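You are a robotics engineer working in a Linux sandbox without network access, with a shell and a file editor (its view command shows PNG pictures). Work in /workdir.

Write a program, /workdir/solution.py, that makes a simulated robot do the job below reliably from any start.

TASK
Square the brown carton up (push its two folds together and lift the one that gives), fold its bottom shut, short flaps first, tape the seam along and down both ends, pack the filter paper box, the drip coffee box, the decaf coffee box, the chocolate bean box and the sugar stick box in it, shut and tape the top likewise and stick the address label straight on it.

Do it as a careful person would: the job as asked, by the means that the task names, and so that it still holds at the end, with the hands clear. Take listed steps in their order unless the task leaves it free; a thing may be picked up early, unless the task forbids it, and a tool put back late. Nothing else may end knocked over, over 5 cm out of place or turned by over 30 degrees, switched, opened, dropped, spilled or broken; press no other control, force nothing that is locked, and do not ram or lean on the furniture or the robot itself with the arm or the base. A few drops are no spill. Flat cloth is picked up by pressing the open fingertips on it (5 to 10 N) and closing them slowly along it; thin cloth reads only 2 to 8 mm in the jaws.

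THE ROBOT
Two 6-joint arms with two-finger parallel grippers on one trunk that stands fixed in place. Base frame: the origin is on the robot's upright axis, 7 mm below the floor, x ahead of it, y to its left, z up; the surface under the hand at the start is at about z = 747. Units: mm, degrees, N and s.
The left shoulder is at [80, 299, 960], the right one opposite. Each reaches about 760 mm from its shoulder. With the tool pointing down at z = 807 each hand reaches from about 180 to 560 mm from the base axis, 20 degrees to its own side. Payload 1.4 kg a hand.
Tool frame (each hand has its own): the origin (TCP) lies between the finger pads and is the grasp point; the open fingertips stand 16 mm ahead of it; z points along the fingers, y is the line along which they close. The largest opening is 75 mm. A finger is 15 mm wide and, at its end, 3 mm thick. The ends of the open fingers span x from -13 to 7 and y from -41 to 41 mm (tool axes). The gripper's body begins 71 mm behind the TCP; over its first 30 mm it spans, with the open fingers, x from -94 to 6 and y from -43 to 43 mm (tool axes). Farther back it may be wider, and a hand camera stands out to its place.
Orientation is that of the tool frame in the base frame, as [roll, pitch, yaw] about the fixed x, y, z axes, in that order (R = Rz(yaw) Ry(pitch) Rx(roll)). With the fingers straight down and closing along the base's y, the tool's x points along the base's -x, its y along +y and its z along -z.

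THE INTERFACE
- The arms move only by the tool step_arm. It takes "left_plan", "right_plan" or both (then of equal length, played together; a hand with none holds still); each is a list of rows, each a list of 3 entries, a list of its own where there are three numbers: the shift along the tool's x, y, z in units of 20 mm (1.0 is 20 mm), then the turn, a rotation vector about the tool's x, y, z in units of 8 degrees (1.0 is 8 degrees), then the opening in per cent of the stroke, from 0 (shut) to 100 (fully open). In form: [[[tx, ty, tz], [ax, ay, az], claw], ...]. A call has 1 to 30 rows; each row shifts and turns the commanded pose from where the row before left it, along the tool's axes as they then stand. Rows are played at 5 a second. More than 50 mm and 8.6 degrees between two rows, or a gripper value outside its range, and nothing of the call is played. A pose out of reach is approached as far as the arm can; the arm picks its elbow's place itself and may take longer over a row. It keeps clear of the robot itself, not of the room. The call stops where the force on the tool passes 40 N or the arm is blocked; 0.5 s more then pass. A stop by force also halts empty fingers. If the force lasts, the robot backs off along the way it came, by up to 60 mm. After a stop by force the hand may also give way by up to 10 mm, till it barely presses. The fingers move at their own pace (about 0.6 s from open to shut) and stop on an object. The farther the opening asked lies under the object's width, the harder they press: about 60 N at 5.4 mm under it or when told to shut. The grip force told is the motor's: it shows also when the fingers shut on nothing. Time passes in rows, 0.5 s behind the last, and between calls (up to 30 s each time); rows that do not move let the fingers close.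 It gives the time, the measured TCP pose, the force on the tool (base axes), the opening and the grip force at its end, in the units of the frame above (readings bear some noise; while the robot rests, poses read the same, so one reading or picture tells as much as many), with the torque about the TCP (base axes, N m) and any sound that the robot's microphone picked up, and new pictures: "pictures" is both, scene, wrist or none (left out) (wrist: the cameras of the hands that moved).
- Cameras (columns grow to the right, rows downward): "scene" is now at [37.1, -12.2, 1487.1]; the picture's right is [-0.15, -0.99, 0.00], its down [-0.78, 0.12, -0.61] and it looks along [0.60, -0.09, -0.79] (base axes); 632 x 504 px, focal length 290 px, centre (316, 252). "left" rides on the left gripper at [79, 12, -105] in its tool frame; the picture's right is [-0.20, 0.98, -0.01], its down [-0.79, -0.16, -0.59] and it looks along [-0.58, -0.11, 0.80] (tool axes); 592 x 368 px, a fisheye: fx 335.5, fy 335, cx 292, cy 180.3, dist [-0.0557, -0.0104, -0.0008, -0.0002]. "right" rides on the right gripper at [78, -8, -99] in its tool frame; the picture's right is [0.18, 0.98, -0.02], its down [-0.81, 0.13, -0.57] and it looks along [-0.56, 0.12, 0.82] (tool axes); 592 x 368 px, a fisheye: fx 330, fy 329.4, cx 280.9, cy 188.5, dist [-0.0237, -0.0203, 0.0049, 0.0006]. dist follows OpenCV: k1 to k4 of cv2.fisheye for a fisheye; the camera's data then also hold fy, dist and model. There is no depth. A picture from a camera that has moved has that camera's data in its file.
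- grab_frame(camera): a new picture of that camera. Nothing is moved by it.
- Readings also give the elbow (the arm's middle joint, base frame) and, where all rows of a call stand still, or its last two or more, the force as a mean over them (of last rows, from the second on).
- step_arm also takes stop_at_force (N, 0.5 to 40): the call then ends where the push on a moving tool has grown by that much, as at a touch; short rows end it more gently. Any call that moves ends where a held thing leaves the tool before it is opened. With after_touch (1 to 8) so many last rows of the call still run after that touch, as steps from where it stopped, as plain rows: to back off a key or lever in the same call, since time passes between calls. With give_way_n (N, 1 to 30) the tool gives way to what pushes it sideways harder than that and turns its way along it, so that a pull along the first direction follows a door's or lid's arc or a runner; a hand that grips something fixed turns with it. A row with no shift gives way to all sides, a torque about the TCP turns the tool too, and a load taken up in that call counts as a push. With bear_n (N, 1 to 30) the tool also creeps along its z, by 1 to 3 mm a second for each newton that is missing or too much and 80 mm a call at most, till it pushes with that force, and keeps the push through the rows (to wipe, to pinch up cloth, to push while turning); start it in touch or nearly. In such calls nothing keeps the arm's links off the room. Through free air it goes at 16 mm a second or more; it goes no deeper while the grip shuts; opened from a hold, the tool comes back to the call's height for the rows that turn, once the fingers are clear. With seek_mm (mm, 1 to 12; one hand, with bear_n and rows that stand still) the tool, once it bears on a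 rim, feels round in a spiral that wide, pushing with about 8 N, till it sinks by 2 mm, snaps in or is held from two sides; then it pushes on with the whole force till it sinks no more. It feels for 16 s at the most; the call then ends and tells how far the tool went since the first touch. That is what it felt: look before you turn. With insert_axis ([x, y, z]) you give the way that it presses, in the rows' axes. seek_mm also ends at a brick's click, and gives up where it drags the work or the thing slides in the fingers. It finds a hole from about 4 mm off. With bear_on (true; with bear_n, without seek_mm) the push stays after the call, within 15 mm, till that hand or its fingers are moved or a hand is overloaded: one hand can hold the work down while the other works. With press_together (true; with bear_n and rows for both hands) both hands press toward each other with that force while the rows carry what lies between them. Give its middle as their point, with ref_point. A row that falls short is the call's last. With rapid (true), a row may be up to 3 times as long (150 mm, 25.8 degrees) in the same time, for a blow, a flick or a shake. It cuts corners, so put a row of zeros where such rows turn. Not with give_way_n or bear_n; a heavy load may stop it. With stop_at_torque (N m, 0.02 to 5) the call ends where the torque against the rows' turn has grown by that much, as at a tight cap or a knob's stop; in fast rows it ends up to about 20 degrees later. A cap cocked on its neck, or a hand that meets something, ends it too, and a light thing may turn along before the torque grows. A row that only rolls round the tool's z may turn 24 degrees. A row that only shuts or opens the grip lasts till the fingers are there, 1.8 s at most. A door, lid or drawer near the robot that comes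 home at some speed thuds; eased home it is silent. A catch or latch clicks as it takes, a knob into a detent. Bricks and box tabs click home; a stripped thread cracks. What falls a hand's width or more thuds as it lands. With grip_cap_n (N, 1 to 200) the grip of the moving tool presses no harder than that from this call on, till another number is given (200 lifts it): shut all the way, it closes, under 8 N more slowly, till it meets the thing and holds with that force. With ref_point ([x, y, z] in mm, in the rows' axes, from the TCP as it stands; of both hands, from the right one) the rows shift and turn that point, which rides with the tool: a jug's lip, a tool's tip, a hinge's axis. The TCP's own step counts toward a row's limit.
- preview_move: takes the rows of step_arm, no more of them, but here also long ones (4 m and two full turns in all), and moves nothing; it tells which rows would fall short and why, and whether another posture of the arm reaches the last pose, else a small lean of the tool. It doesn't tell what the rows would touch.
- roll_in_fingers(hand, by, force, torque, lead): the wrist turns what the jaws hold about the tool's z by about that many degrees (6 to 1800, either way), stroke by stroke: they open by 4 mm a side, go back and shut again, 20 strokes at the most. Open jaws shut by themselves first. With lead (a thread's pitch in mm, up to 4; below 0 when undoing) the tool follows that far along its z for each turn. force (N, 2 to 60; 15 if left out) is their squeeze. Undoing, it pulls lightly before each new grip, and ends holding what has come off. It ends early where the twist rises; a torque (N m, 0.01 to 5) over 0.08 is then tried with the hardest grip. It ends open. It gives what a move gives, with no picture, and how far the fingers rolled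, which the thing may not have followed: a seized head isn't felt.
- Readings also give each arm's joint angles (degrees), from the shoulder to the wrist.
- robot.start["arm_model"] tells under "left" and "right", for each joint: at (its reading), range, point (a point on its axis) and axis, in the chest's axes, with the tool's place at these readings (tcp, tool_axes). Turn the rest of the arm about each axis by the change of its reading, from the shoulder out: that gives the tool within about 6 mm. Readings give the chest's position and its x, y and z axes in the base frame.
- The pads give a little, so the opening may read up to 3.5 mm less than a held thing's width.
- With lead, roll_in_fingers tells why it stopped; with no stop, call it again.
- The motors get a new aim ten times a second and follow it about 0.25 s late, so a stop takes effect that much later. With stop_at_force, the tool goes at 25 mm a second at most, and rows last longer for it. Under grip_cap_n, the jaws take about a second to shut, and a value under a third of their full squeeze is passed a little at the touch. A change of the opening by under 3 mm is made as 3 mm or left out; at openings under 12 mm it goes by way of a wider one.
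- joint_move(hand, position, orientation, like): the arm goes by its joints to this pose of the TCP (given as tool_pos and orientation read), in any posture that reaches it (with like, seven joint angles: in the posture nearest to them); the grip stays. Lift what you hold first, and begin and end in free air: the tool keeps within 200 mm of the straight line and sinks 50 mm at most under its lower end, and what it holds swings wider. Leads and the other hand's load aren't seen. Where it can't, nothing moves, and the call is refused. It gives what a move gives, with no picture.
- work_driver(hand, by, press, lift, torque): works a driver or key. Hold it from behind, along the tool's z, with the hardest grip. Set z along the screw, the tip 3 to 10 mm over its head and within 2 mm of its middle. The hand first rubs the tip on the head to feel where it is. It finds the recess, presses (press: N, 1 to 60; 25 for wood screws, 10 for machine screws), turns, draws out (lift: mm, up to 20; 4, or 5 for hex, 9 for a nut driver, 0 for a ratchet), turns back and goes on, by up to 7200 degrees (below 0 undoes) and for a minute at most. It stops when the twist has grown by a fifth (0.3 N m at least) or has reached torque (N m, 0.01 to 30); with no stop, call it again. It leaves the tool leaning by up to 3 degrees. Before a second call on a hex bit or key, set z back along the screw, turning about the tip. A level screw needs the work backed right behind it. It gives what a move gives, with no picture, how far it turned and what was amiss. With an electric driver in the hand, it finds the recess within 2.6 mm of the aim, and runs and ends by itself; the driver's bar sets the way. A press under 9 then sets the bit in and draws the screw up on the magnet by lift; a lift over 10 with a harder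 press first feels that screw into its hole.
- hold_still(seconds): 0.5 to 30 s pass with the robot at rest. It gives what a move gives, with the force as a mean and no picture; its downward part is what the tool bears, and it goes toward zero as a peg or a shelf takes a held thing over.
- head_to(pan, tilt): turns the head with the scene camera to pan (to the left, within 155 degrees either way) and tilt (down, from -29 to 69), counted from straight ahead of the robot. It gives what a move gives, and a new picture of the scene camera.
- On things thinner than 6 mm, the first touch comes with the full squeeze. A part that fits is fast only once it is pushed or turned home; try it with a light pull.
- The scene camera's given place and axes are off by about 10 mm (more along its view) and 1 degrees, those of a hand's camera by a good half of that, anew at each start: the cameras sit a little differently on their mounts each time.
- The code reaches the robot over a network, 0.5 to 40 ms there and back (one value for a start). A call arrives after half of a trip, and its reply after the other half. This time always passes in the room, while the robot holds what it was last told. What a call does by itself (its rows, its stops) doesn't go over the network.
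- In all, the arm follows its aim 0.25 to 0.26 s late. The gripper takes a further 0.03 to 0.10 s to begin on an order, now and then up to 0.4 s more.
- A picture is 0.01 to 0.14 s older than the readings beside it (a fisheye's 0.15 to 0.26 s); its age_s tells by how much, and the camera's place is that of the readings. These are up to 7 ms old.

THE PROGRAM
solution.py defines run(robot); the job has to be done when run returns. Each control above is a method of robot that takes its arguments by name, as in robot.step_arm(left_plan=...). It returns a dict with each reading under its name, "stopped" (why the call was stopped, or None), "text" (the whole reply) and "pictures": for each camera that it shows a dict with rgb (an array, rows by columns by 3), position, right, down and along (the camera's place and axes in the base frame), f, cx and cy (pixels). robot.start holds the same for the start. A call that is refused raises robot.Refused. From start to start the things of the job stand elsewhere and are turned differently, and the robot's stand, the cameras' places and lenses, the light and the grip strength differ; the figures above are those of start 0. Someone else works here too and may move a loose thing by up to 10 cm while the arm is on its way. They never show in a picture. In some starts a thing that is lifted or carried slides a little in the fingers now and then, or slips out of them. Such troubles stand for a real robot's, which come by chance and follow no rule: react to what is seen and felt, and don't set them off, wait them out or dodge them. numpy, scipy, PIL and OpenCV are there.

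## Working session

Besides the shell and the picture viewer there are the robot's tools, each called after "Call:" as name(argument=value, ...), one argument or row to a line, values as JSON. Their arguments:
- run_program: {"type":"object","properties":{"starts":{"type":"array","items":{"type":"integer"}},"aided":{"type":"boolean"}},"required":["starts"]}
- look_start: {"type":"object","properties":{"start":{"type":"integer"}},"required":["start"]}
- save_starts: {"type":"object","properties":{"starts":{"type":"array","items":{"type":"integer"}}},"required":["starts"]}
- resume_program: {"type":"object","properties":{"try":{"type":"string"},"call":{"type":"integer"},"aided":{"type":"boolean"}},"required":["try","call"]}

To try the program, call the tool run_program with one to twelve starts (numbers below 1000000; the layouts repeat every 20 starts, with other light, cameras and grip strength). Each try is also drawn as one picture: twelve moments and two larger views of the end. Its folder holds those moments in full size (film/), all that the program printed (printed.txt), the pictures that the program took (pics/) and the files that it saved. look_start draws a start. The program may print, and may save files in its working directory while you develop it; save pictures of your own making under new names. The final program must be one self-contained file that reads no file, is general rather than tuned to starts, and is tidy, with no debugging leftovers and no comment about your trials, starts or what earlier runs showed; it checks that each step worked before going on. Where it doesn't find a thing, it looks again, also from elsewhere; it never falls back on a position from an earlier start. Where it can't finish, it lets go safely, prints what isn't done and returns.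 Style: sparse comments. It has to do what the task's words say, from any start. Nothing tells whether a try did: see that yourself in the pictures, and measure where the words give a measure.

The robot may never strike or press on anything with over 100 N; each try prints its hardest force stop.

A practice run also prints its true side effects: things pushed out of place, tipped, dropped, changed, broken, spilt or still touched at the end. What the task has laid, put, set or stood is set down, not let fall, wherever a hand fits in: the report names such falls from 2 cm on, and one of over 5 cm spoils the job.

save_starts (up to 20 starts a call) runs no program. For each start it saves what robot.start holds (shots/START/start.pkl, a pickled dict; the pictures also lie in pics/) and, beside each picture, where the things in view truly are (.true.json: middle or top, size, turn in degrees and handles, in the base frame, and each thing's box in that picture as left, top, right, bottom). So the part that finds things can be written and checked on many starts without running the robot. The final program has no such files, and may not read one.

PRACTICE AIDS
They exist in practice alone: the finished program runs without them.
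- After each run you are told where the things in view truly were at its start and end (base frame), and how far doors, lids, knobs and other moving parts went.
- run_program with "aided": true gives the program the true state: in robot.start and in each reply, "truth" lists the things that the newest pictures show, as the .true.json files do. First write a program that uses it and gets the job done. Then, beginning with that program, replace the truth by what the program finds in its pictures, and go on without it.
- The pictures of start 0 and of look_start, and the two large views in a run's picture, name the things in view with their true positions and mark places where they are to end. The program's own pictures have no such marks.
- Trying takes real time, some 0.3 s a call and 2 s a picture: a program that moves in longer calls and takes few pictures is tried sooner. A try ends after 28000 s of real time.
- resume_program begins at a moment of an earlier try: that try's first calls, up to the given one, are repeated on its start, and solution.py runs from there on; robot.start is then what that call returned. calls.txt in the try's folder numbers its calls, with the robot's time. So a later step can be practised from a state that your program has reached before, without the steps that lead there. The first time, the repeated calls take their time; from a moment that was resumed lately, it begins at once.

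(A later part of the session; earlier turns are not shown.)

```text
truly, at the start (base frame, mm): brown carton middle [522.0, 123.0, 744.0], turned -91.0 degrees; filter paper box middle [623.0, 397.0, 756.0], turned -27.0 degrees; brown carton inside top [477.0, 124.0, 821.0], turned -91.0 degrees; drip coffee box middle [528.0, 298.0, 762.0], turned -19.0 degrees; decaf coffee box middle [510.0, 453.0, 762.0], turned -164.0 degrees; chocolate bean box middle [700.0, 188.0, 759.0], turned 25.0 degrees; sugar stick box middle [405.0, 401.0, 757.0], turned 147.0 degrees; address label middle [481.0, -361.0, 817.0], turned -91.0 degrees; brown carton back bottom flap middle [431.0, -25.0, 753.0], turned to 0.0 degrees (shut 90.0, open 0.0); brown carton right bottom flap middle [434.0, -60.0, 747.0], turned to -0.0 degrees (shut 90.0, open 0.0); brown carton front bottom flap middle [433.0, 125.0, 744.0], turned to 0.0 degrees (shut 90.0, open 0.0); brown carton back wall middle [519.0, -27.0, 753.0], turned to 178.0 degrees (shut 90.0, open 0.0); brown carton left bottom flap middle [438.0, 160.0, 751.0], turned to 0.0 degrees (shut 90.0, open 0.0); brown carton left wall middle [523.0, 158.0, 751.0], turned to 2.0 degrees (shut 90.0, open 0.0); red tape gun middle [553.0, -222.0, 771.0], turned 9.0 degrees; brown carton back top flap middle [608.0, -28.0, 753.0], turned to 0.0 degrees (shut 90.0, open 0.0)
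truly, at the end (base frame, mm): brown carton middle [522.0, 123.0, 744.0], turned -91.0 degrees; filter paper box middle [623.0, 397.0, 756.0], turned -27.0 degrees; brown carton inside top [477.0, 124.0, 821.0], turned -91.0 degrees; drip coffee box middle [528.0, 298.0, 762.0], turned -19.0 degrees; decaf coffee box middle [510.0, 453.0, 762.0], turned -164.0 degrees; chocolate bean box middle [700.0, 188.0, 759.0], turned 25.0 degrees; sugar stick box middle [405.0, 401.0, 757.0], turned 147.0 degrees; address label middle [481.0, -361.0, 817.0], turned -91.0 degrees; label feeder middle [514.0, -362.0, 780.0], turned -91.0 degrees; roast sample tin middle [472.0, -700.0, 773.0], turned -91.0 degrees; brown carton left bottom flap middle [438.0, 160.0, 751.0], turned to 0.0 degrees (shut 90.0, open 0.0); riser knob middle [562.0, -697.0, 751.0], turned -91.0 degrees; red tape gun middle [553.0, -222.0, 771.0], turned 9.0 degrees; brown carton front bottom flap middle [433.0, 125.0, 744.0], turned to 0.0 degrees (shut 90.0, open 0.0); brown carton left wall middle [523.0, 158.0, 751.0], turned to 2.0 degrees (shut 90.0, open 0.0); riser knob middle [562.0, -750.0, 751.0], turned -91.0 degrees
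truly, parts that move: brown carton back bottom flap turns from 90 (shut) to 0 (open) degrees: 0 at the start, 0 to 0 on the way, 0 at the end; brown carton right bottom flap turns from 90 (shut) to 0 (open) degrees: -0 at the start, -0 to -0 on the way, -0 at the end; brown carton front bottom flap turns from 90 (shut) to 0 (open) degrees: 0 at the start, 0 to 0 on the way, 0 at the end; brown carton back wall turns from 90 (shut) to 0 (open) degrees: 178 at the start, 178 to 178 on the way, 178 at the end; brown carton left bottom flap turns from 90 (shut) to 0 (open) degrees: 0 at the start, 0 to 0 on the way, 0 at the end; brown carton left wall turns from 90 (shut) to 0 (open) degrees: 2 at the start, 2 to 2 on the way, 2 at the end; brown carton back top flap turns from 90 (shut) to 0 (open) degrees: 0 at the start, 0 to 0 on the way, 0 at the end; brown carton left top flap turns from 90 (shut) to 0 (open) degrees: 0 at the start, 0 to 0 on the way, 0 at the end

start 15: the program ran to its end; ended at 85 s after 58 calls; force stops 0; side effects: none; picture: runs/015_start15/film.png
truly, at the start (base frame, mm): brown carton middle [404.0, 87.0, 743.0], turned -77.0 degrees; filter paper box middle [512.0, 452.0, 755.0], turned -61.0 degrees; brown carton inside top [360.0, 77.0, 819.0], turned -77.0 degrees; drip coffee box middle [732.0, 356.0, 761.0], turned -79.0 degrees; decaf coffee box middle [548.0, 263.0, 761.0], turned 20.0 degrees; chocolate bean box middle [644.0, 258.0, 758.0], turned 92.0 degrees; sugar stick box middle [351.0, 238.0, 756.0], turned 174.0 degrees; address label middle [441.0, -405.0, 816.0], turned -101.0 degrees; brown carton back bottom flap middle [351.0, -79.0, 752.0], turned to 0.0 degrees (shut 90.0, open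 0.0); brown carton front bottom flap middle [317.0, 67.0, 743.0], turned to 0.0 degrees (shut 90.0, open 0.0); brown carton left bottom flap middle [313.0, 102.0, 749.0], turned to 0.0 degrees (shut 90.0, open 0.0); brown carton back wall middle [438.0, -59.0, 752.0], turned to 178.0 degrees (shut 90.0, open 0.0); brown carton left wall middle [396.0, 121.0, 749.0], turned to 2.0 degrees (shut 90.0, open 0.0); brown carton left top flap middle [479.0, 140.0, 749.0], turned to 0.0 degrees (shut 90.0, open 0.0); brown carton back top flap middle [524.0, -39.0, 752.0], turned to 0.0 degrees (shut 90.0, open 0.0); brown carton front top flap middle [490.0, 107.0, 743.0], turned to 0.0 degrees (shut 90.0, open 0.0)
truly, at the end (base frame, mm): brown carton middle [404.0, 87.0, 743.0], turned -77.0 degrees; filter paper box middle [512.0, 452.0, 755.0], turned -61.0 degrees; brown carton inside top [360.0, 77.0, 819.0], turned -77.0 degrees; drip coffee box middle [732.0, 356.0, 761.0], turned -79.0 degrees; decaf coffee box middle [548.0, 263.0, 761.0], turned 20.0 degrees; chocolate bean box middle [644.0, 258.0, 758.0], turned 92.0 degrees; sugar stick box middle [351.0, 238.0, 756.0], turned 174.0 degrees; address label middle [441.0, -405.0, 816.0], turned -101.0 degrees; label feeder middle [474.0, -411.0, 778.0], turned -101.0 degrees; red tape gun middle [521.0, -237.0, 770.0], turned 8.0 degrees; brown carton right bottom flap middle [363.0, -113.0, 745.0], turned to -0.0 degrees (shut 90.0, open 0.0); riser knob middle [542.0, -714.0, 750.0], turned -90.0 degrees; brown carton left wall middle [396.0, 121.0, 749.0], turned to 2.0 degrees (shut 90.0, open 0.0); brown carton left bottom flap middle [313.0, 102.0, 749.0], turned to 0.0 degrees (shut 90.0, open 0.0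); brown carton left top flap middle [479.0, 140.0, 749.0], turned to 0.0 degrees (shut 90.0, open 0.0); brown carton back bottom flap middle [351.0, -79.0, 752.0], turned to 0.0 degrees (shut 90.0, open 0.0)
truly, parts that move: brown carton back bottom flap turns from 90 (shut) to 0 (open) degrees: 0 at the start, 0 to 0 on the way, 0 at the end; brown carton front bottom flap turns from 90 (shut) to 0 (open) degrees: 0 at the start, 0 to 0 on the way, 0 at the end; brown carton left bottom flap turns from 90 (shut) to 0 (open) degrees: 0 at the start, 0 to 0 on the way, 0 at the end; brown carton back wall turns from 90 (shut) to 0 (open) degrees: 178 at the start, 178 to 178 on the way, 178 at the end; brown carton left wall turns from 90 (shut) to 0 (open) degrees: 2 at the start, 2 to 2 on the way, 2 at the end; brown carton left top flap turns from 90 (shut) to 0 (open) degrees: 0 at the start, 0 to 0 on the way, 0 at the end; brown carton back top flap turns from 90 (shut) to 0 (open) degrees: 0 at the start, 0 to 0 on the way, 0 at the end; brown carton front top flap turns from 90 (shut) to 0 (open) degrees: 0 at the start, 0 to 0 on the way, 0 at the end

start 16: the program ran to its end; ended at 84 s after 58 calls; force stops 0; side effects: none; picture: runs/015_start16/film.png
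truly, at the start (base frame, mm): filter paper box middle [467.0, 252.0, 751.0], turned -142.0 degrees; brown carton inside top [470.0, 82.0, 816.0], turned -101.0 degrees; drip coffee box middle [695.0, 86.0, 757.0], turned -82.0 degrees; decaf coffee box middle [611.0, 336.0, 757.0], turned 14.0 degrees; chocolate bean box middle [472.0, 468.0, 754.0], turned -146.0 degrees; sugar stick box middle [672.0, 237.0, 752.0], turned 15.0 degrees; address label middle [592.0, -439.0, 812.0], turned -75.0 degrees; brown carton back bottom flap middle [399.0, -57.0, 748.0], turned to 0.0 degrees (shut 90.0, open 0.0); brown carton right bottom flap middle [396.0, -92.0, 742.0], turned to -0.0 degrees (shut 90.0, open 0.0); brown carton left bottom flap middle [436.0, 124.0, 746.0], turned to 0.0 degrees (shut 90.0, open 0.0); brown carton front bottom flap middle [426.0, 90.0, 739.0], turned to 0.0 degrees (shut 90.0, open 0.0); brown carton back wall middle [486.0, -73.0, 748.0], turned to 178.0 degrees (shut 90.0, open 0.0); brown carton left wall middle [520.0, 109.0, 746.0], turned to 2.0 degrees (shut 90.0, open 0.0); red tape gun middle [492.0, -253.0, 766.0], turned -7.0 degrees; brown carton back top flap middle [574.0, -90.0, 748.0], turned to 0.0 degrees (shut 90.0, open 0.0); brown carton left top flap middle [603.0, 93.0, 746.0], turned to 0.0 degrees (shut 90.0, open 0.0)
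truly, at the end (base frame, mm): brown carton middle [514.0, 74.0, 739.0], turned -101.0 degrees; filter paper box middle [467.0, 252.0, 751.0], turned -142.0 degrees; brown carton inside top [470.0, 82.0, 816.0], turned -101.0 degrees; drip coffee box middle [695.0, 86.0, 757.0], turned -82.0 degrees; decaf coffee box middle [611.0, 336.0, 757.0], turned 14.0 degrees; chocolate bean box middle [472.0, 468.0, 754.0], turned -146.0 degrees; sugar stick box middle [672.0, 237.0, 752.0], turned 15.0 degrees; address label middle [592.0, -439.0, 812.0], turned -75.0 degrees; red tape gun middle [492.0, -253.0, 766.0], turned -7.0 degrees; roast sample tin middle [471.0, -737.0, 768.0], turned -90.0 degrees; label feeder middle [624.0, -431.0, 775.0], turned -75.0 degrees; slate coaster middle [520.0, 703.0, 741.0], turned -37.0 degrees; brown carton left bottom flap middle [436.0, 124.0, 746.0], turned to 0.0 degrees (shut 90.0, open 0.0); brown carton right bottom flap middle [396.0, -92.0, 742.0], turned to -0.0 degrees (shut 90.0, open 0.0); riser knob middle [561.0, -733.0, 746.0], turned -90.0 degrees
truly, parts that move: brown carton back bottom flap turns from 90 (shut) to 0 (open) degrees: 0 at the start, 0 to 0 on the way, 0 at the end; brown carton right bottom flap turns from 90 (shut) to 0 (open) degrees: -0 at the start, -0 to -0 on the way, -0 at the end; brown carton left bottom flap turns from 90 (shut) to 0 (open) degrees: 0 at the start, 0 to 0 on the way, 0 at the end; brown carton front bottom flap turns from 90 (shut) to 0 (open) degrees: 0 at the start, 0 to 0 on the way, 0 at the end; brown carton back wall turns from 90 (shut) to 0 (open) degrees: 178 at the start, 178 to 178 on the way, 178 at the end; brown carton left wall turns from 90 (shut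) to 0 (open) degrees: 2 at the start, 2 to 2 on the way, 2 at the end; brown carton back top flap turns from 90 (shut) to 0 (open) degrees: 0 at the start, 0 to 0 on the way, 0 at the end; brown carton left top flap turns from 90 (shut) to 0 (open) degrees: 0 at the start, 0 to 0 on the way, 0 at the end

start 17: the program ran to its end; ended at 84 s after 58 calls; force stops 0; side effects: none; picture: runs/015_start17/film.png
truly, at the start (base frame, mm): filter paper box middle [316.0, 493.0, 761.0], turned -42.0 degrees; brown carton inside top [314.0, 160.0, 826.0], turned -91.0 degrees; drip coffee box middle [563.0, 357.0, 767.0], turned -92.0 degrees; decaf coffee box middle [559.0, 493.0, 767.0], turned -62.0 degrees; chocolate bean box middle [406.0, 351.0, 764.0], turned 61.0 degrees; sugar stick box middle [265.0, 384.0, 762.0], turned 64.0 degrees; address label middle [473.0, -351.0, 823.0], turned -102.0 degrees; brown carton back bottom flap middle [269.0, 11.0, 758.0], turned to 0.0 degrees (shut 90.0, open 0.0); brown carton back wall middle [358.0, 10.0, 758.0], turned to 178.0 degrees (shut 90.0, open 0.0); brown carton front bottom flap middle [270.0, 160.0, 749.0], turned to 0.0 degrees (shut 90.0, open 0.0); brown carton left bottom flap middle [274.0, 196.0, 756.0], turned to 0.0 degrees (shut 90.0, open 0.0); brown carton back top flap middle [446.0, 9.0, 758.0], turned to 0.0 degrees (shut 90.0, open 0.0); brown carton left wall middle [359.0, 195.0, 756.0], turned to 2.0 degrees (shut 90.0, open 0.0); brown carton front top flap middle [448.0, 159.0, 749.0], turned to 0.0 degrees (shut 90.0, open 0.0); brown carton left top flap middle [444.0, 194.0, 756.0], turned to 0.0 degrees (shut 90.0, open 0.0); red tape gun middle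 [473.0, -171.0, 776.0], turned 22.0 degrees
truly, at the end (base frame, mm): brown carton middle [359.0, 160.0, 749.0], turned -91.0 degrees; filter paper box middle [316.0, 493.0, 761.0], turned -42.0 degrees; brown carton inside top [314.0, 160.0, 826.0], turned -91.0 degrees; drip coffee box middle [563.0, 357.0, 767.0], turned -92.0 degrees; decaf coffee box middle [559.0, 493.0, 767.0], turned -62.0 degrees; chocolate bean box middle [406.0, 351.0, 764.0], turned 61.0 degrees; sugar stick box middle [265.0, 384.0, 762.0], turned 64.0 degrees; address label middle [473.0, -351.0, 823.0], turned -102.0 degrees; label feeder middle [505.0, -358.0, 785.0], turned -102.0 degrees; roast sample tin middle [384.0, -679.0, 778.0], turned -89.0 degrees; brown carton left bottom flap middle [274.0, 196.0, 756.0], turned to 0.0 degrees (shut 90.0, open 0.0); brown carton left wall middle [359.0, 195.0, 756.0], turned to 2.0 degrees (shut 90.0, open 0.0); riser knob middle [474.0, -673.0, 756.0], turned -89.0 degrees; roast sample tin middle [386.0, -754.0, 778.0], turned -89.0 degrees; brown carton front bottom flap middle [270.0, 160.0, 749.0], turned to 0.0 degrees (shut 90.0, open 0.0); brown carton left top flap middle [444.0, 194.0, 756.0], turned to 0.0 degrees (shut 90.0, open 0.0)
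truly, parts that move: brown carton back bottom flap turns from 90 (shut) to 0 (open) degrees: 0 at the start, 0 to 0 on the way, 0 at the end; brown carton back wall turns from 90 (shut) to 0 (open) degrees: 178 at the start, 178 to 178 on the way, 178 at the end; brown carton front bottom flap turns from 90 (shut) to 0 (open) degrees: 0 at the start, 0 to 0 on the way, 0 at the end; brown carton left bottom flap turns from 90 (shut) to 0 (open) degrees: 0 at the start, 0 to 0 on the way, 0 at the end; brown carton back top flap turns from 90 (shut) to 0 (open) degrees: 0 at the start, 0 to 0 on the way, 0 at the end; brown carton left wall turns from 90 (shut) to 0 (open) degrees: 2 at the start, 2 to 2 on the way, 2 at the end; brown carton front top flap turns from 90 (shut) to 0 (open) degrees: 0 at the start, 0 to 0 on the way, 0 at the end; brown carton left top flap turns from 90 (shut) to 0 (open) degrees: 0 at the start, 0 to 0 on the way, 0 at the end

start 19: the program ran to its end; ended at 86 s after 58 calls; force stops 0; side effects: none; picture: runs/015_start19/film.png
truly, at the start (base frame, mm): brown carton middle [453.0, 51.0, 751.0], turned -79.0 degrees; filter paper box middle [604.0, 338.0, 764.0], turned 106.0 degrees; brown carton inside top [409.0, 42.0, 828.0], turned -79.0 degrees; drip coffee box middle [490.0, 414.0, 770.0], turned -164.0 degrees; decaf coffee box middle [624.0, 152.0, 770.0], turned 144.0 degrees; chocolate bean box middle [452.0, 256.0, 767.0], turned 63.0 degrees; sugar stick box middle [346.0, 280.0, 765.0], turned 2.0 degrees; address label middle [488.0, -471.0, 825.0], turned -81.0 degrees; brown carton front bottom flap middle [366.0, 34.0, 751.0], turned to 0.0 degrees (shut 90.0, open 0.0);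 brown carton back bottom flap middle [394.0, -113.0, 761.0], turned to 0.0 degrees (shut 90.0, open 0.0); brown carton left bottom flap middle [363.0, 69.0, 758.0], turned to 0.0 degrees (shut 90.0, open 0.0); brown carton back wall middle [481.0, -96.0, 761.0], turned to 178.0 degrees (shut 90.0, open 0.0); brown carton left wall middle [447.0, 85.0, 758.0], turned to 2.0 degrees (shut 90.0, open 0.0); slate coaster middle [328.0, 694.0, 754.0], turned 24.0 degrees; brown carton front top flap middle [541.0, 67.0, 751.0], turned to 0.0 degrees (shut 90.0, open 0.0); brown carton left top flap middle [530.0, 101.0, 758.0], turned to 0.0 degrees (shut 90.0, open 0.0)
truly, at the end (base frame, mm): brown carton middle [453.0, 51.0, 751.0], turned -79.0 degrees; filter paper box middle [604.0, 338.0, 764.0], turned 106.0 degrees; brown carton inside top [409.0, 42.0, 828.0], turned -79.0 degrees; drip coffee box middle [490.0, 414.0, 770.0], turned -164.0 degrees; decaf coffee box middle [624.0, 152.0, 770.0], turned 144.0 degrees; chocolate bean box middle [452.0, 256.0, 767.0], turned 63.0 degrees; sugar stick box middle [346.0, 280.0, 765.0], turned 2.0 degrees; address label middle [488.0, -471.0, 825.0], turned -81.0 degrees; label feeder middle [520.0, -465.0, 787.0], turned -81.0 degrees; red tape gun middle [504.0, -285.0, 779.0], turned 36.0 degrees; brown carton right bottom flap middle [404.0, -147.0, 754.0], turned to -0.0 degrees (shut 90.0, open 0.0); roast sample tin middle [504.0, -762.0, 781.0], turned -84.0 degrees; brown carton back bottom flap middle [394.0, -113.0, 761.0], turned to 0.0 degrees (shut 90.0, open 0.0); brown carton left bottom flap middle [363.0, 69.0, 758.0], turned to 0.0 degrees (shut 90.0, open 0.0); brown carton right wall middle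 [488.0, -131.0, 754.0], turned to 2.0 degrees (shut 90.0, open 0.0)
truly, parts that move: brown carton front bottom flap turns from 90 (shut) to 0 (open) degrees: 0 at the start, 0 to 0 on the way, 0 at the end; brown carton back bottom flap turns from 90 (shut) to 0 (open) degrees: 0 at the start, 0 to 0 on the way, 0 at the end; brown carton left bottom flap turns from 90 (shut) to 0 (open) degrees: 0 at the start, 0 to 0 on the way, 0 at the end; brown carton back wall turns from 90 (shut) to 0 (open) degrees: 178 at the start, 178 to 178 on the way, 178 at the end; brown carton left wall turns from 90 (shut) to 0 (open) degrees: 2 at the start, 2 to 2 on the way, 2 at the end; brown carton front top flap turns from 90 (shut) to 0 (open) degrees: 0 at the start, 0 to 0 on the way, 0 at the end; brown carton left top flap turns from 90 (shut) to 0 (open) degrees: 0 at the start, 0 to 0 on the way, 0 at the end; brown carton back top flap turns from 90 (shut) to 0 (open) degrees: 0 at the start, 0 to 0 on the way, 0 at the end

start 0: the program ran to its end; ended at 12 s after 7 calls; force stops 0; side effects: none; picture: runs/015_start0/film.png
truly, at the start (base frame, mm): brown carton middle [436.0, 54.0, 748.0], turned -94.0 degrees; filter paper box middle [618.0, 102.0, 761.0], turned 123.0 degrees; brown carton inside top [392.0, 57.0, 825.0], turned -94.0 degrees; drip coffee box middle [556.0, 224.0, 767.0], turned -10.0 degrees; decaf coffee box middle [620.0, 367.0, 767.0], turned 90.0 degrees; chocolate bean box middle [439.0, 298.0, 764.0], turned 178.0 degrees; sugar stick box middle [324.0, 360.0, 762.0], turned 8.0 degrees; address label middle [374.0, -428.0, 822.0], turned -94.0 degrees; brown carton back bottom flap middle [338.0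, -90.0, 758.0], turned to 0.0 degrees (shut 90.0, open 0.0); brown carton front bottom flap middle [348.0, 60.0, 748.0], turned to 0.0 degrees (shut 90.0, open 0.0); brown carton back wall middle [427.0, -95.0, 758.0], turned to 178.0 degrees (shut 90.0, open 0.0); brown carton left bottom flap middle [354.0, 95.0, 755.0], turned to 0.0 degrees (shut 90.0, open 0.0); brown carton left wall middle [439.0, 89.0, 755.0], turned to 2.0 degrees (shut 90.0, open 0.0); brown carton back top flap middle [516.0, -101.0, 758.0], turned to 0.0 degrees (shut 90.0, open 0.0); brown carton front top flap middle [525.0, 49.0, 748.0], turned to 0.0 degrees (shut 90.0, open 0.0); brown carton left top flap middle [523.0, 84.0, 755.0], turned to 0.0 degrees (shut 90.0, open 0.0)
truly, at the end (base frame, mm): brown carton middle [436.0, 54.0, 748.0], turned -94.0 degrees; filter paper box middle [618.0, 102.0, 761.0], turned 123.0 degrees; brown carton inside top [392.0, 57.0, 825.0], turned -94.0 degrees; drip coffee box middle [556.0, 224.0, 767.0], turned -10.0 degrees; decaf coffee box middle [620.0, 367.0, 767.0], turned 90.0 degrees; chocolate bean box middle [439.0, 298.0, 764.0], turned 178.0 degrees; sugar stick box middle [324.0, 360.0, 762.0], turned 8.0 degrees; address label middle [374.0, -428.0, 822.0], turned -94.0 degrees; label feeder middle [407.0, -430.0, 784.0], turned -94.0 degrees; red tape gun middle [468.0, -283.0, 776.0], turned 6.0 degrees; slate coaster middle [440.0, 673.0, 751.0], turned 35.0 degrees; roast sample tin middle [350.0, -766.0, 778.0], turned -94.0 degrees; brown carton right bottom flap middle [340.0, -125.0, 751.0], turned to -0.0 degrees (shut 90.0, open 0.0); size sign middle [588.0, 686.0, 782.0], turned -40.0 degrees; brown carton right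 wall middle [425.0, -131.0, 751.0], turned to 2.0 degrees (shut 90.0, open 0.0); brown carton left bottom flap middle [354.0, 95.0, 755.0], turned to 0.0 degrees (shut 90.0, open 0.0)
truly, parts that move: brown carton back bottom flap turns from 90 (shut) to 0 (open) degrees: 0 at the start, 0 to 0 on the way, 0 at the end; brown carton front bottom flap turns from 90 (shut) to 0 (open) degrees: 0 at the start, 0 to 0 on the way, 0 at the end; brown carton back wall turns from 90 (shut) to 0 (open) degrees: 178 at the start, 178 to 178 on the way, 178 at the end; brown carton left bottom flap turns from 90 (shut) to 0 (open) degrees: 0 at the start, 0 to 0 on the way, 0 at the end; brown carton left wall turns from 90 (shut) to 0 (open) degrees: 2 at the start, 2 to 2 on the way, 2 at the end; brown carton back top flap turns from 90 (shut) to 0 (open) degrees: 0 at the start, 0 to 0 on the way, 0 at the end; brown carton front top flap turns from 90 (shut) to 0 (open) degrees: 0 at the start, 0 to 0 on the way, 0 at the end; brown carton left top flap turns from 90 (shut) to 0 (open) degrees: 0 at the start, 0 to 0 on the way, 0 at the end

start 3: the program ran to its end; ended at 11 s after 7 calls; force stops 0; side effects: none; picture: runs/015_start3/film.png
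truly, at the start (base frame, mm): filter paper box middle [716.0, 393.0, 748.0], turned -115.0 degrees; brown carton inside top [426.0, 255.0, 812.0], turned -113.0 degrees; drip coffee box middle [608.0, 492.0, 754.0], turned 43.0 degrees; decaf coffee box middle [312.0, 315.0, 754.0], turned -84.0 degrees; chocolate bean box middle [344.0, 473.0, 751.0], turned 62.0 degrees; sugar stick box middle [660.0, 116.0, 749.0], turned 47.0 degrees; address label middle [539.0, -366.0, 809.0], turned -76.0 degrees; brown carton left bottom flap middle [403.0, 303.0, 742.0], turned to 0.0 degrees (shut 90.0, open 0.0); brown carton front bottom flap middle [386.0, 272.0, 735.0], turned to 0.0 degrees (shut 90.0, open 0.0); red tape gun middle [467.0, -182.0, 763.0], turned -4.0 degrees; label feeder middle [571.0, -358.0, 771.0], turned -76.0 degrees; brown carton back bottom flap middle [326.0, 135.0, 744.0], turned to 0.0 degrees (shut 90.0, open 0.0); brown carton left wall middle [481.0, 269.0, 742.0], turned to 2.0 degrees (shut 90.0, open 0.0); brown carton right bottom flap middle [316.0, 101.0, 738.0], turned to -0.0 degrees (shut 90.0, open 0.0); brown carton back wall middle [408.0, 99.0, 744.0], turned to 178.0 degrees (shut 90.0, open 0.0); brown carton right wall middle [394.0, 67.0, 738.0], turned to 2.0 degrees (shut 90.0, open 0.0)
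truly, at the end (base frame, mm): filter paper box middle [716.0, 393.0, 748.0], turned -115.0 degrees; brown carton inside top [426.0, 255.0, 812.0], turned -113.0 degrees; drip coffee box middle [608.0, 492.0, 754.0], turned 43.0 degrees; decaf coffee box middle [312.0, 315.0, 754.0], turned -84.0 degrees; chocolate bean box middle [344.0, 473.0, 751.0], turned 62.0 degrees; sugar stick box middle [660.0, 116.0, 749.0], turned 47.0 degrees; address label middle [539.0, -366.0, 809.0], turned -76.0 degrees; brown carton left bottom flap middle [403.0, 303.0, 742.0], turned to 0.0 degrees (shut 90.0, open 0.0); brown carton front bottom flap middle [386.0, 272.0, 735.0], turned to 0.0 degrees (shut 90.0, open 0.0); label feeder middle [571.0, -358.0, 771.0], turned -76.0 degrees; roast sample tin middle [475.0, -684.0, 765.0], turned -87.0 degrees; brown carton left wall middle [481.0, 269.0, 742.0], turned to 2.0 degrees (shut 90.0, open 0.0); red tape gun middle [467.0, -182.0, 763.0], turned -4.0 degrees; brown carton back bottom flap middle [326.0, 135.0, 744.0], turned to 0.0 degrees (shut 90.0, open 0.0); roast sample tin middle [479.0, -759.0, 765.0], turned -87.0 degrees; riser knob middle [565.0, -676.0, 743.0], turned -87.0 degrees
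truly, parts that move: brown carton left bottom flap turns from 90 (shut) to 0 (open) degrees: 0 at the start, 0 to 0 on the way, 0 at the end; brown carton front bottom flap turns from 90 (shut) to 0 (open) degrees: 0 at the start, 0 to 0 on the way, 0 at the end; brown carton back bottom flap turns from 90 (shut) to 0 (open) degrees: 0 at the start, 0 to 0 on the way, 0 at the end; brown carton left wall turns from 90 (shut) to 0 (open) degrees: 2 at the start, 2 to 2 on the way, 2 at the end; brown carton right bottom flap turns from 90 (shut) to 0 (open) degrees: -0 at the start, -0 to -0 on the way, -0 at the end; brown carton back wall turns from 90 (shut) to 0 (open) degrees: 178 at the start, 178 to 178 on the way, 178 at the end; brown carton right wall turns from 90 (shut) to 0 (open) degrees: 2 at the start, 2 to 2 on the way, 2 at the end; brown carton left top flap turns from 90 (shut) to 0 (open) degrees: 0 at the start, 0 to 0 on the way, 0 at the end

start 12: the program ran to its end; ended at 12 s after 7 calls; force stops 0; side effects: none; picture: runs/015_start12/film.png
truly, at the start (base frame, mm): brown carton middle [280.0, 79.0, 743.0], turned -79.0 degrees; filter paper box middle [360.0, 432.0, 756.0], turned 28.0 degrees; brown carton inside top [236.0, 70.0, 820.0], turned -79.0 degrees; drip coffee box middle [377.0, 313.0, 762.0], turned -94.0 degrees; decaf coffee box middle [479.0, 166.0, 762.0], turned 111.0 degrees; chocolate bean box middle [286.0, 245.0, 759.0], turned -6.0 degrees; sugar stick box middle [581.0, 259.0, 757.0], turned -60.0 degrees; address label middle [305.0, -480.0, 817.0], turned -111.0 degrees; brown carton back wall middle [310.0, -68.0, 753.0], turned to 178.0 degrees (shut 90.0, open 0.0);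 brown carton back bottom flap middle [223.0, -86.0, 753.0], turned to 0.0 degrees (shut 90.0, open 0.0); brown carton back top flap middle [397.0, -51.0, 753.0], turned to 0.0 degrees (shut 90.0, open 0.0); brown carton front bottom flap middle [193.0, 61.0, 743.0], turned to 0.0 degrees (shut 90.0, open 0.0); brown carton left top flap middle [356.0, 130.0, 750.0], turned to 0.0 degrees (shut 90.0, open 0.0); brown carton left wall middle [273.0, 113.0, 750.0], turned to 2.0 degrees (shut 90.0, open 0.0); brown carton left bottom flap middle [190.0, 96.0, 750.0], turned to 0.0 degrees (shut 90.0, open 0.0); brown carton front top flap middle [367.0, 96.0, 743.0], turned to 0.0 degrees (shut 90.0, open 0.0)
truly, at the end (base frame, mm): brown carton middle [280.0, 79.0, 743.0], turned -79.0 degrees; filter paper box middle [360.0, 432.0, 756.0], turned 28.0 degrees; brown carton inside top [236.0, 70.0, 820.0], turned -79.0 degrees; drip coffee box middle [377.0, 313.0, 762.0], turned -94.0 degrees; decaf coffee box middle [479.0, 166.0, 762.0], turned 111.0 degrees; chocolate bean box middle [286.0, 245.0, 759.0], turned -6.0 degrees; sugar stick box middle [581.0, 259.0, 757.0], turned -60.0 degrees; address label middle [305.0, -480.0, 817.0], turned -111.0 degrees; label feeder middle [336.0, -492.0, 779.0], turned -111.0 degrees; red tape gun middle [381.0, -294.0, 771.0], turned -15.0 degrees; slate coaster middle [361.0, 719.0, 746.0], turned -28.0 degrees; roast sample tin middle [292.0, -781.0, 773.0], turned -94.0 degrees; brown carton left top flap middle [356.0, 130.0, 750.0], turned to 0.0 degrees (shut 90.0, open 0.0); brown carton left wall middle [273.0, 113.0, 750.0], turned to 2.0 degrees (shut 90.0, open 0.0); brown carton right bottom flap middle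 [233.0, -119.0, 746.0], turned to -0.0 degrees (shut 90.0, open 0.0); size sign middle [544.0, 737.0, 777.0], turned -112.0 degrees
truly, parts that move: brown carton back wall turns from 90 (shut) to 0 (open) degrees: 178 at the start, 178 to 178 on the way, 178 at the end; brown carton back bottom flap turns from 90 (shut) to 0 (open) degrees: 0 at the start, 0 to 0 on the way, 0 at the end; brown carton back top flap turns from 90 (shut) to 0 (open) degrees: 0 at the start, 0 to 0 on the way, 0 at the end; brown carton front bottom flap turns from 90 (shut) to 0 (open) degrees: 0 at the start, 0 to 0 on the way, 0 at the end; brown carton left top flap turns from 90 (shut) to 0 (open) degrees: 0 at the start, 0 to 0 on the way, 0 at the end; brown carton left wall turns from 90 (shut) to 0 (open) degrees: 2 at the start, 2 to 2 on the way, 2 at the end; brown carton left bottom flap turns from 90 (shut) to 0 (open) degrees: 0 at the start, 0 to 0 on the way, 0 at the end; brown carton front top flap turns from 90 (shut) to 0 (open) degrees: 0 at the start, 0 to 0 on the way, 0 at the end

start 18: the program ran to its end; ended at 13 s after 7 calls; force stops 0; side effects: none; picture: runs/015_start18/film.png
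truly, at the start (base frame, mm): brown carton middle [433.0, 101.0, 735.0], turned -99.0 degrees; filter paper box middle [270.0, 292.0, 747.0], turned -4.0 degrees; brown carton inside top [389.0, 108.0, 812.0], turned -99.0 degrees; drip coffee box middle [602.0, 326.0, 753.0], turned -34.0 degrees; decaf coffee box middle [404.0, 416.0, 753.0], turned -22.0 degrees; chocolate bean box middle [243.0, 152.0, 750.0], turned -4.0 degrees; sugar stick box middle [464.0, 303.0, 748.0], turned 2.0 degrees; address label middle [332.0, -408.0, 808.0], turned -88.0 degrees; brown carton back bottom flap middle [322.0, -33.0, 744.0], turned to 0.0 degrees (shut 90.0, open 0.0); brown carton back wall middle [409.0, -47.0, 744.0], turned to 178.0 degrees (shut 90.0, open 0.0); brown carton front bottom flap middle [345.0, 115.0, 735.0], turned to 0.0 degrees (shut 90.0, open 0.0); brown carton left bottom flap middle [355.0, 149.0, 741.0], turned to 0.0 degrees (shut 90.0, open 0.0); brown carton left wall middle [439.0, 136.0, 741.0], turned to 2.0 degrees (shut 90.0, open 0.0); brown carton back top flap middle [497.0, -61.0, 744.0], turned to 0.0 degrees (shut 90.0, open 0.0); red tape gun middle [346.0, -264.0, 762.0], turned 20.0 degrees; brown carton left top flap middle [523.0, 122.0, 741.0], turned to 0.0 degrees (shut 90.0, open 0.0)
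truly, at the end (base frame, mm): brown carton middle [433.0, 101.0, 735.0], turned -99.0 degrees; filter paper box middle [270.0, 292.0, 747.0], turned -4.0 degrees; brown carton inside top [389.0, 108.0, 812.0], turned -99.0 degrees; drip coffee box middle [602.0, 326.0, 753.0], turned -34.0 degrees; decaf coffee box middle [404.0, 416.0, 753.0], turned -22.0 degrees; chocolate bean box middle [243.0, 152.0, 750.0], turned -4.0 degrees; sugar stick box middle [464.0, 303.0, 748.0], turned 2.0 degrees; address label middle [332.0, -408.0, 808.0], turned -88.0 degrees; label feeder middle [365.0, -407.0, 771.0], turned -88.0 degrees; red tape gun middle [346.0, -264.0, 762.0], turned 20.0 degrees; roast sample tin middle [332.0, -721.0, 764.0], turned -90.0 degrees; riser knob middle [422.0, -716.0, 742.0], turned -90.0 degrees; riser post middle [507.0, -723.0, 795.0], turned -90.0 degrees; size sign middle [477.0, 723.0, 768.0], turned -44.0 degrees; slate coaster middle [295.0, 764.0, 737.0], turned 31.0 degrees; brown carton left bottom flap middle [355.0, 149.0, 741.0], turned to 0.0 degrees (shut 90.0, open 0.0)
truly, parts that move: brown carton back bottom flap turns from 90 (shut) to 0 (open) degrees: 0 at the start, 0 to 0 on the way, 0 at the end; brown carton back wall turns from 90 (shut) to 0 (open) degrees: 178 at the start, 178 to 178 on the way, 178 at the end; brown carton front bottom flap turns from 90 (shut) to 0 (open) degrees: 0 at the start, 0 to 0 on the way, 0 at the end; brown carton left bottom flap turns from 90 (shut) to 0 (open) degrees: 0 at the start, 0 to 0 on the way, 0 at the end; brown carton left wall turns from 90 (shut) to 0 (open) degrees: 2 at the start, 2 to 2 on the way, 2 at the end; brown carton back top flap turns from 90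 (shut) to 0 (open) degrees: 0 at the start, 0 to 0 on the way, 0 at the end; brown carton left top flap turns from 90 (shut) to 0 (open) degrees: 0 at the start, 0 to 0 on the way, 0 at the end; brown carton front top flap turns from 90 (shut) to 0 (open) degrees: 0 at the start, 0 to 0 on the way, 0 at the end
```

```bash
cd /workdir && ls && wc -l src/*.py exp/*.py && cat src/kin.py src/cam.py
```

```text
L
__pycache__
an1.py
an2.py
an3.py
an4.py
an5.py
ba.py
ba2.py
ba3.py
cal
crop.py
dev.py
exp
mk.sh
mont.py
pics
recal.py
runs
sfm.py
shots
solution.py
src
start0
v
  190 src/calib.py
   40 src/cam.py
  134 src/kin.py
   98 src/plan.py
  210 src/rig.py
  104 exp/common.py
   51 exp/e1.py
    5 exp/e10.py
   35 exp/e2.py
   35 exp/e3.py
   38 exp/e4.py
   18 exp/e5.py
   31 exp/e6.py
   28 exp/e7.py
   14 exp/e8.py
   34 exp/e9.py
   75 exp/rig_old.py
 1140 total
import copy
import math
import time

import cv2
import numpy as np
from scipy.linalg import block_diag
from scipy.optimize import least_squares
from scipy.spatial.distance import cdist
from scipy.spatial.transform import Rotation

HANDS = ("left", "right")
UP = np.array([0.0, 0.0, 1.0])


def vec(*a):
    return np.array(a, float)


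def unit(v):
    v = np.asarray(v, float)
    return v / np.linalg.norm(v)


def rot(axis, deg):
    return Rotation.from_rotvec(unit(axis) * math.radians(deg)).as_matrix()


def rotv(v):
    return Rotation.from_rotvec(np.radians(v)).as_matrix()


def logr(R):
    return np.degrees(Rotation.from_matrix(R).as_rotvec())


def pose(p, R=None):
    T = np.eye(4)
    T[:3, 3] = p
    if R is not None:
        T[:3, :3] = R
    return T


def inv(T):
    return pose(-T[:3, :3].T @ T[:3, 3], T[:3, :3].T)


def apply(T, p):
    return np.asarray(p, float) @ T[:3, :3].T + T[:3, 3]


def axes(z, x=None, y=None):
    z = unit(z)
    if x is not None:
        y = unit(np.cross(z, x))
    else:
        y = unit(y - z * np.dot(y, z))
    return np.column_stack([np.cross(y, z), y, z])


def blend(A, B, s):
    return pose(A[:3, 3] + s * (B[:3, 3] - A[:3, 3]), A[:3, :3] @ rotv(s * logr(A[:3, :3].T @ B[:3, :3])))


def wrap(a, period=360.0):
    return (a + period / 2) % period - period / 2


UPPER, FORE, FORE_BEND, WRIST, REACH, OFFSET = 264.0, 252.2, 13.76, 74.0, 166.3, 44.0
LIMITS = np.array([[-148, 173], [-88, 118], [2, 175], [-88, 88], [2, 178], [-118, 118]], float)


def side(hand):
    return 1.0 if hand == "left" else -1.0


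def rx(deg):
    c, s = math.cos(math.radians(deg)), math.sin(math.radians(deg))
    return np.array([[1, 0, 0], [0, c, -s], [0, s, c]])


def ry(deg):
    c, s = math.cos(math.radians(deg)), math.sin(math.radians(deg))
    return np.array([[c, 0, s], [0, 1, 0], [-s, 0, c]])


def rz(deg):
    c, s = math.cos(math.radians(deg)), math.sin(math.radians(deg))
    return np.array([[c, -s, 0], [s, c, 0], [0, 0, 1]])


def chain(hand, q):
    """Shoulder, elbow, wrist, knuckle and tool pose at these joint angles."""
    s = side(hand)
    R = rz(-s * q[0])
    shoulder = vec(60, 300 * s, 960) + 20 * R[:, 0]
    elbow = shoulder + UPPER * (R @ ry(q[1]))[:, 2]
    wrist = elbow + FORE * (R @ ry(q[1] + q[2] - FORE_BEND))[:, 2]
    R = R @ ry(q[1] + q[2] + q[3])
    knuckle = wrist + WRIST * R[:, 2]
    R = R @ rx(-s * (q[4] - 90)) @ rz(-s * q[5])
    return shoulder, elbow, wrist, knuckle, pose(knuckle + R @ vec(OFFSET, 0, REACH), R)


def solve_arm(hand, T):
    s = side(hand)
    R = T[:3, :3]
    k = T[:3, 3] - R @ vec(OFFSET, 0, REACH) - vec(60, 300 * s, 960)
    turn = math.atan2(k[1], k[0])
    c, n = math.cos(turn), math.sin(turn)
    L = np.array([[c, n, 0], [-n, c, 0], [0, 0, 1]]) @ R
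    swing = -math.asin(max(-1.0, min(1.0, L[1, 2])))
    pitch = math.atan2(L[0, 2], L[2, 2]) % (2 * math.pi)
    roll = math.atan2(L[1, 0], L[1, 1])
    r = math.hypot(k[0], k[1]) - 20 - WRIST * math.sin(pitch)
    h = k[2] - WRIST * math.cos(pitch)
    d = math.hypot(r, h)
    cos_bend = (d * d - UPPER ** 2 - FORE ** 2) / (2 * UPPER * FORE)
    bend = math.acos(max(-1.0, min(1.0, cos_bend)))
    lean = math.atan2(r, h) - math.atan2(FORE * math.sin(bend), UPPER + FORE * math.cos(bend))
    q = np.degrees([-s * turn, lean, bend, pitch - lean - bend, -s * swing, -s * roll])
    q += (0, 0, FORE_BEND, -FORE_BEND, 90, 0)
    margin = min((q - LIMITS[:, 0]).min(), (LIMITS[:, 1] - q).min(), (UPPER + FORE - 4 - d) / 2)
    return q, margin


def jacobian(hand, q):
    s = side(hand)
    shoulder, elbow, wrist, knuckle, T = chain(hand, q)
    R = rz(-s * q[0]) @ ry(q[1] + q[2] + q[3])
    spin = np.array([-s * UP, R[:, 1], R[:, 1], R[:, 1], -s * R[:, 0], -s * T[:3, 2]])
    points = np.array([vec(60, 300 * s, 960), shoulder, elbow, wrist, knuckle, knuckle])
    return np.vstack([np.cross(spin, T[:3, 3] - points).T / 1000, spin.T])


class View:
    def __init__(self, pic):
        self.rgb = np.ascontiguousarray(pic["rgb"])
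        M = np.column_stack([pic["right"], pic["down"], pic["along"]]).astype(float)
        u, _, vt = np.linalg.svd(M)
        self.T = pose(pic["position"], u @ vt)
        self.f = vec(pic["f"], pic.get("fy", pic["f"]))
        self.c = vec(pic["cx"], pic["cy"]) - 0.5
        self.k = np.array(pic["dist"], float) if "dist" in pic else None

    def bent(self, t):
        k, s = self.k, t * t
        return t * (1 + s * (k[0] + s * (k[1] + s * (k[2] + s * k[3]))))

    def project(self, P):
        Q = apply(inv(self.T), P)
        if self.k is None:
            return Q[..., :2] / np.maximum(Q[..., 2:], 1e-3) * self.f + self.c
        r = np.maximum(np.linalg.norm(Q[..., :2], axis=-1, keepdims=True), 1e-9)
        return Q[..., :2] / r * self.bent(np.minimum(np.arctan2(r, Q[..., 2:]), 1.35)) * self.f + self.c

    def rays(self, px):
        u = (np.asarray(px, float) - self.c) / self.f
        r = np.maximum(np.linalg.norm(u, axis=-1, keepdims=True), 1e-9)
        if self.k is None:
            t = np.arctan(r)
        else:
            table = np.linspace(0, 1.35, 400)
            t = np.interp(r, np.maximum.accumulate(self.bent(table)), table)
        return np.concatenate([u / r * np.sin(t), np.cos(t)], -1) @ self.T[:3, :3].T

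    def on_plane(self, px, point, normal=UP):
        d, o = self.rays(px), self.T[:3, 3]
        return o + d * (np.dot(np.asarray(point, float) - o, normal) / (d @ normal))[..., None]

    def sample(self, P, image=None):
        uv = self.project(P).astype(np.float32)
        return cv2.remap(self.rgb if image is None else image, uv[..., 0], uv[..., 1], cv2.INTER_LINEAR)
```

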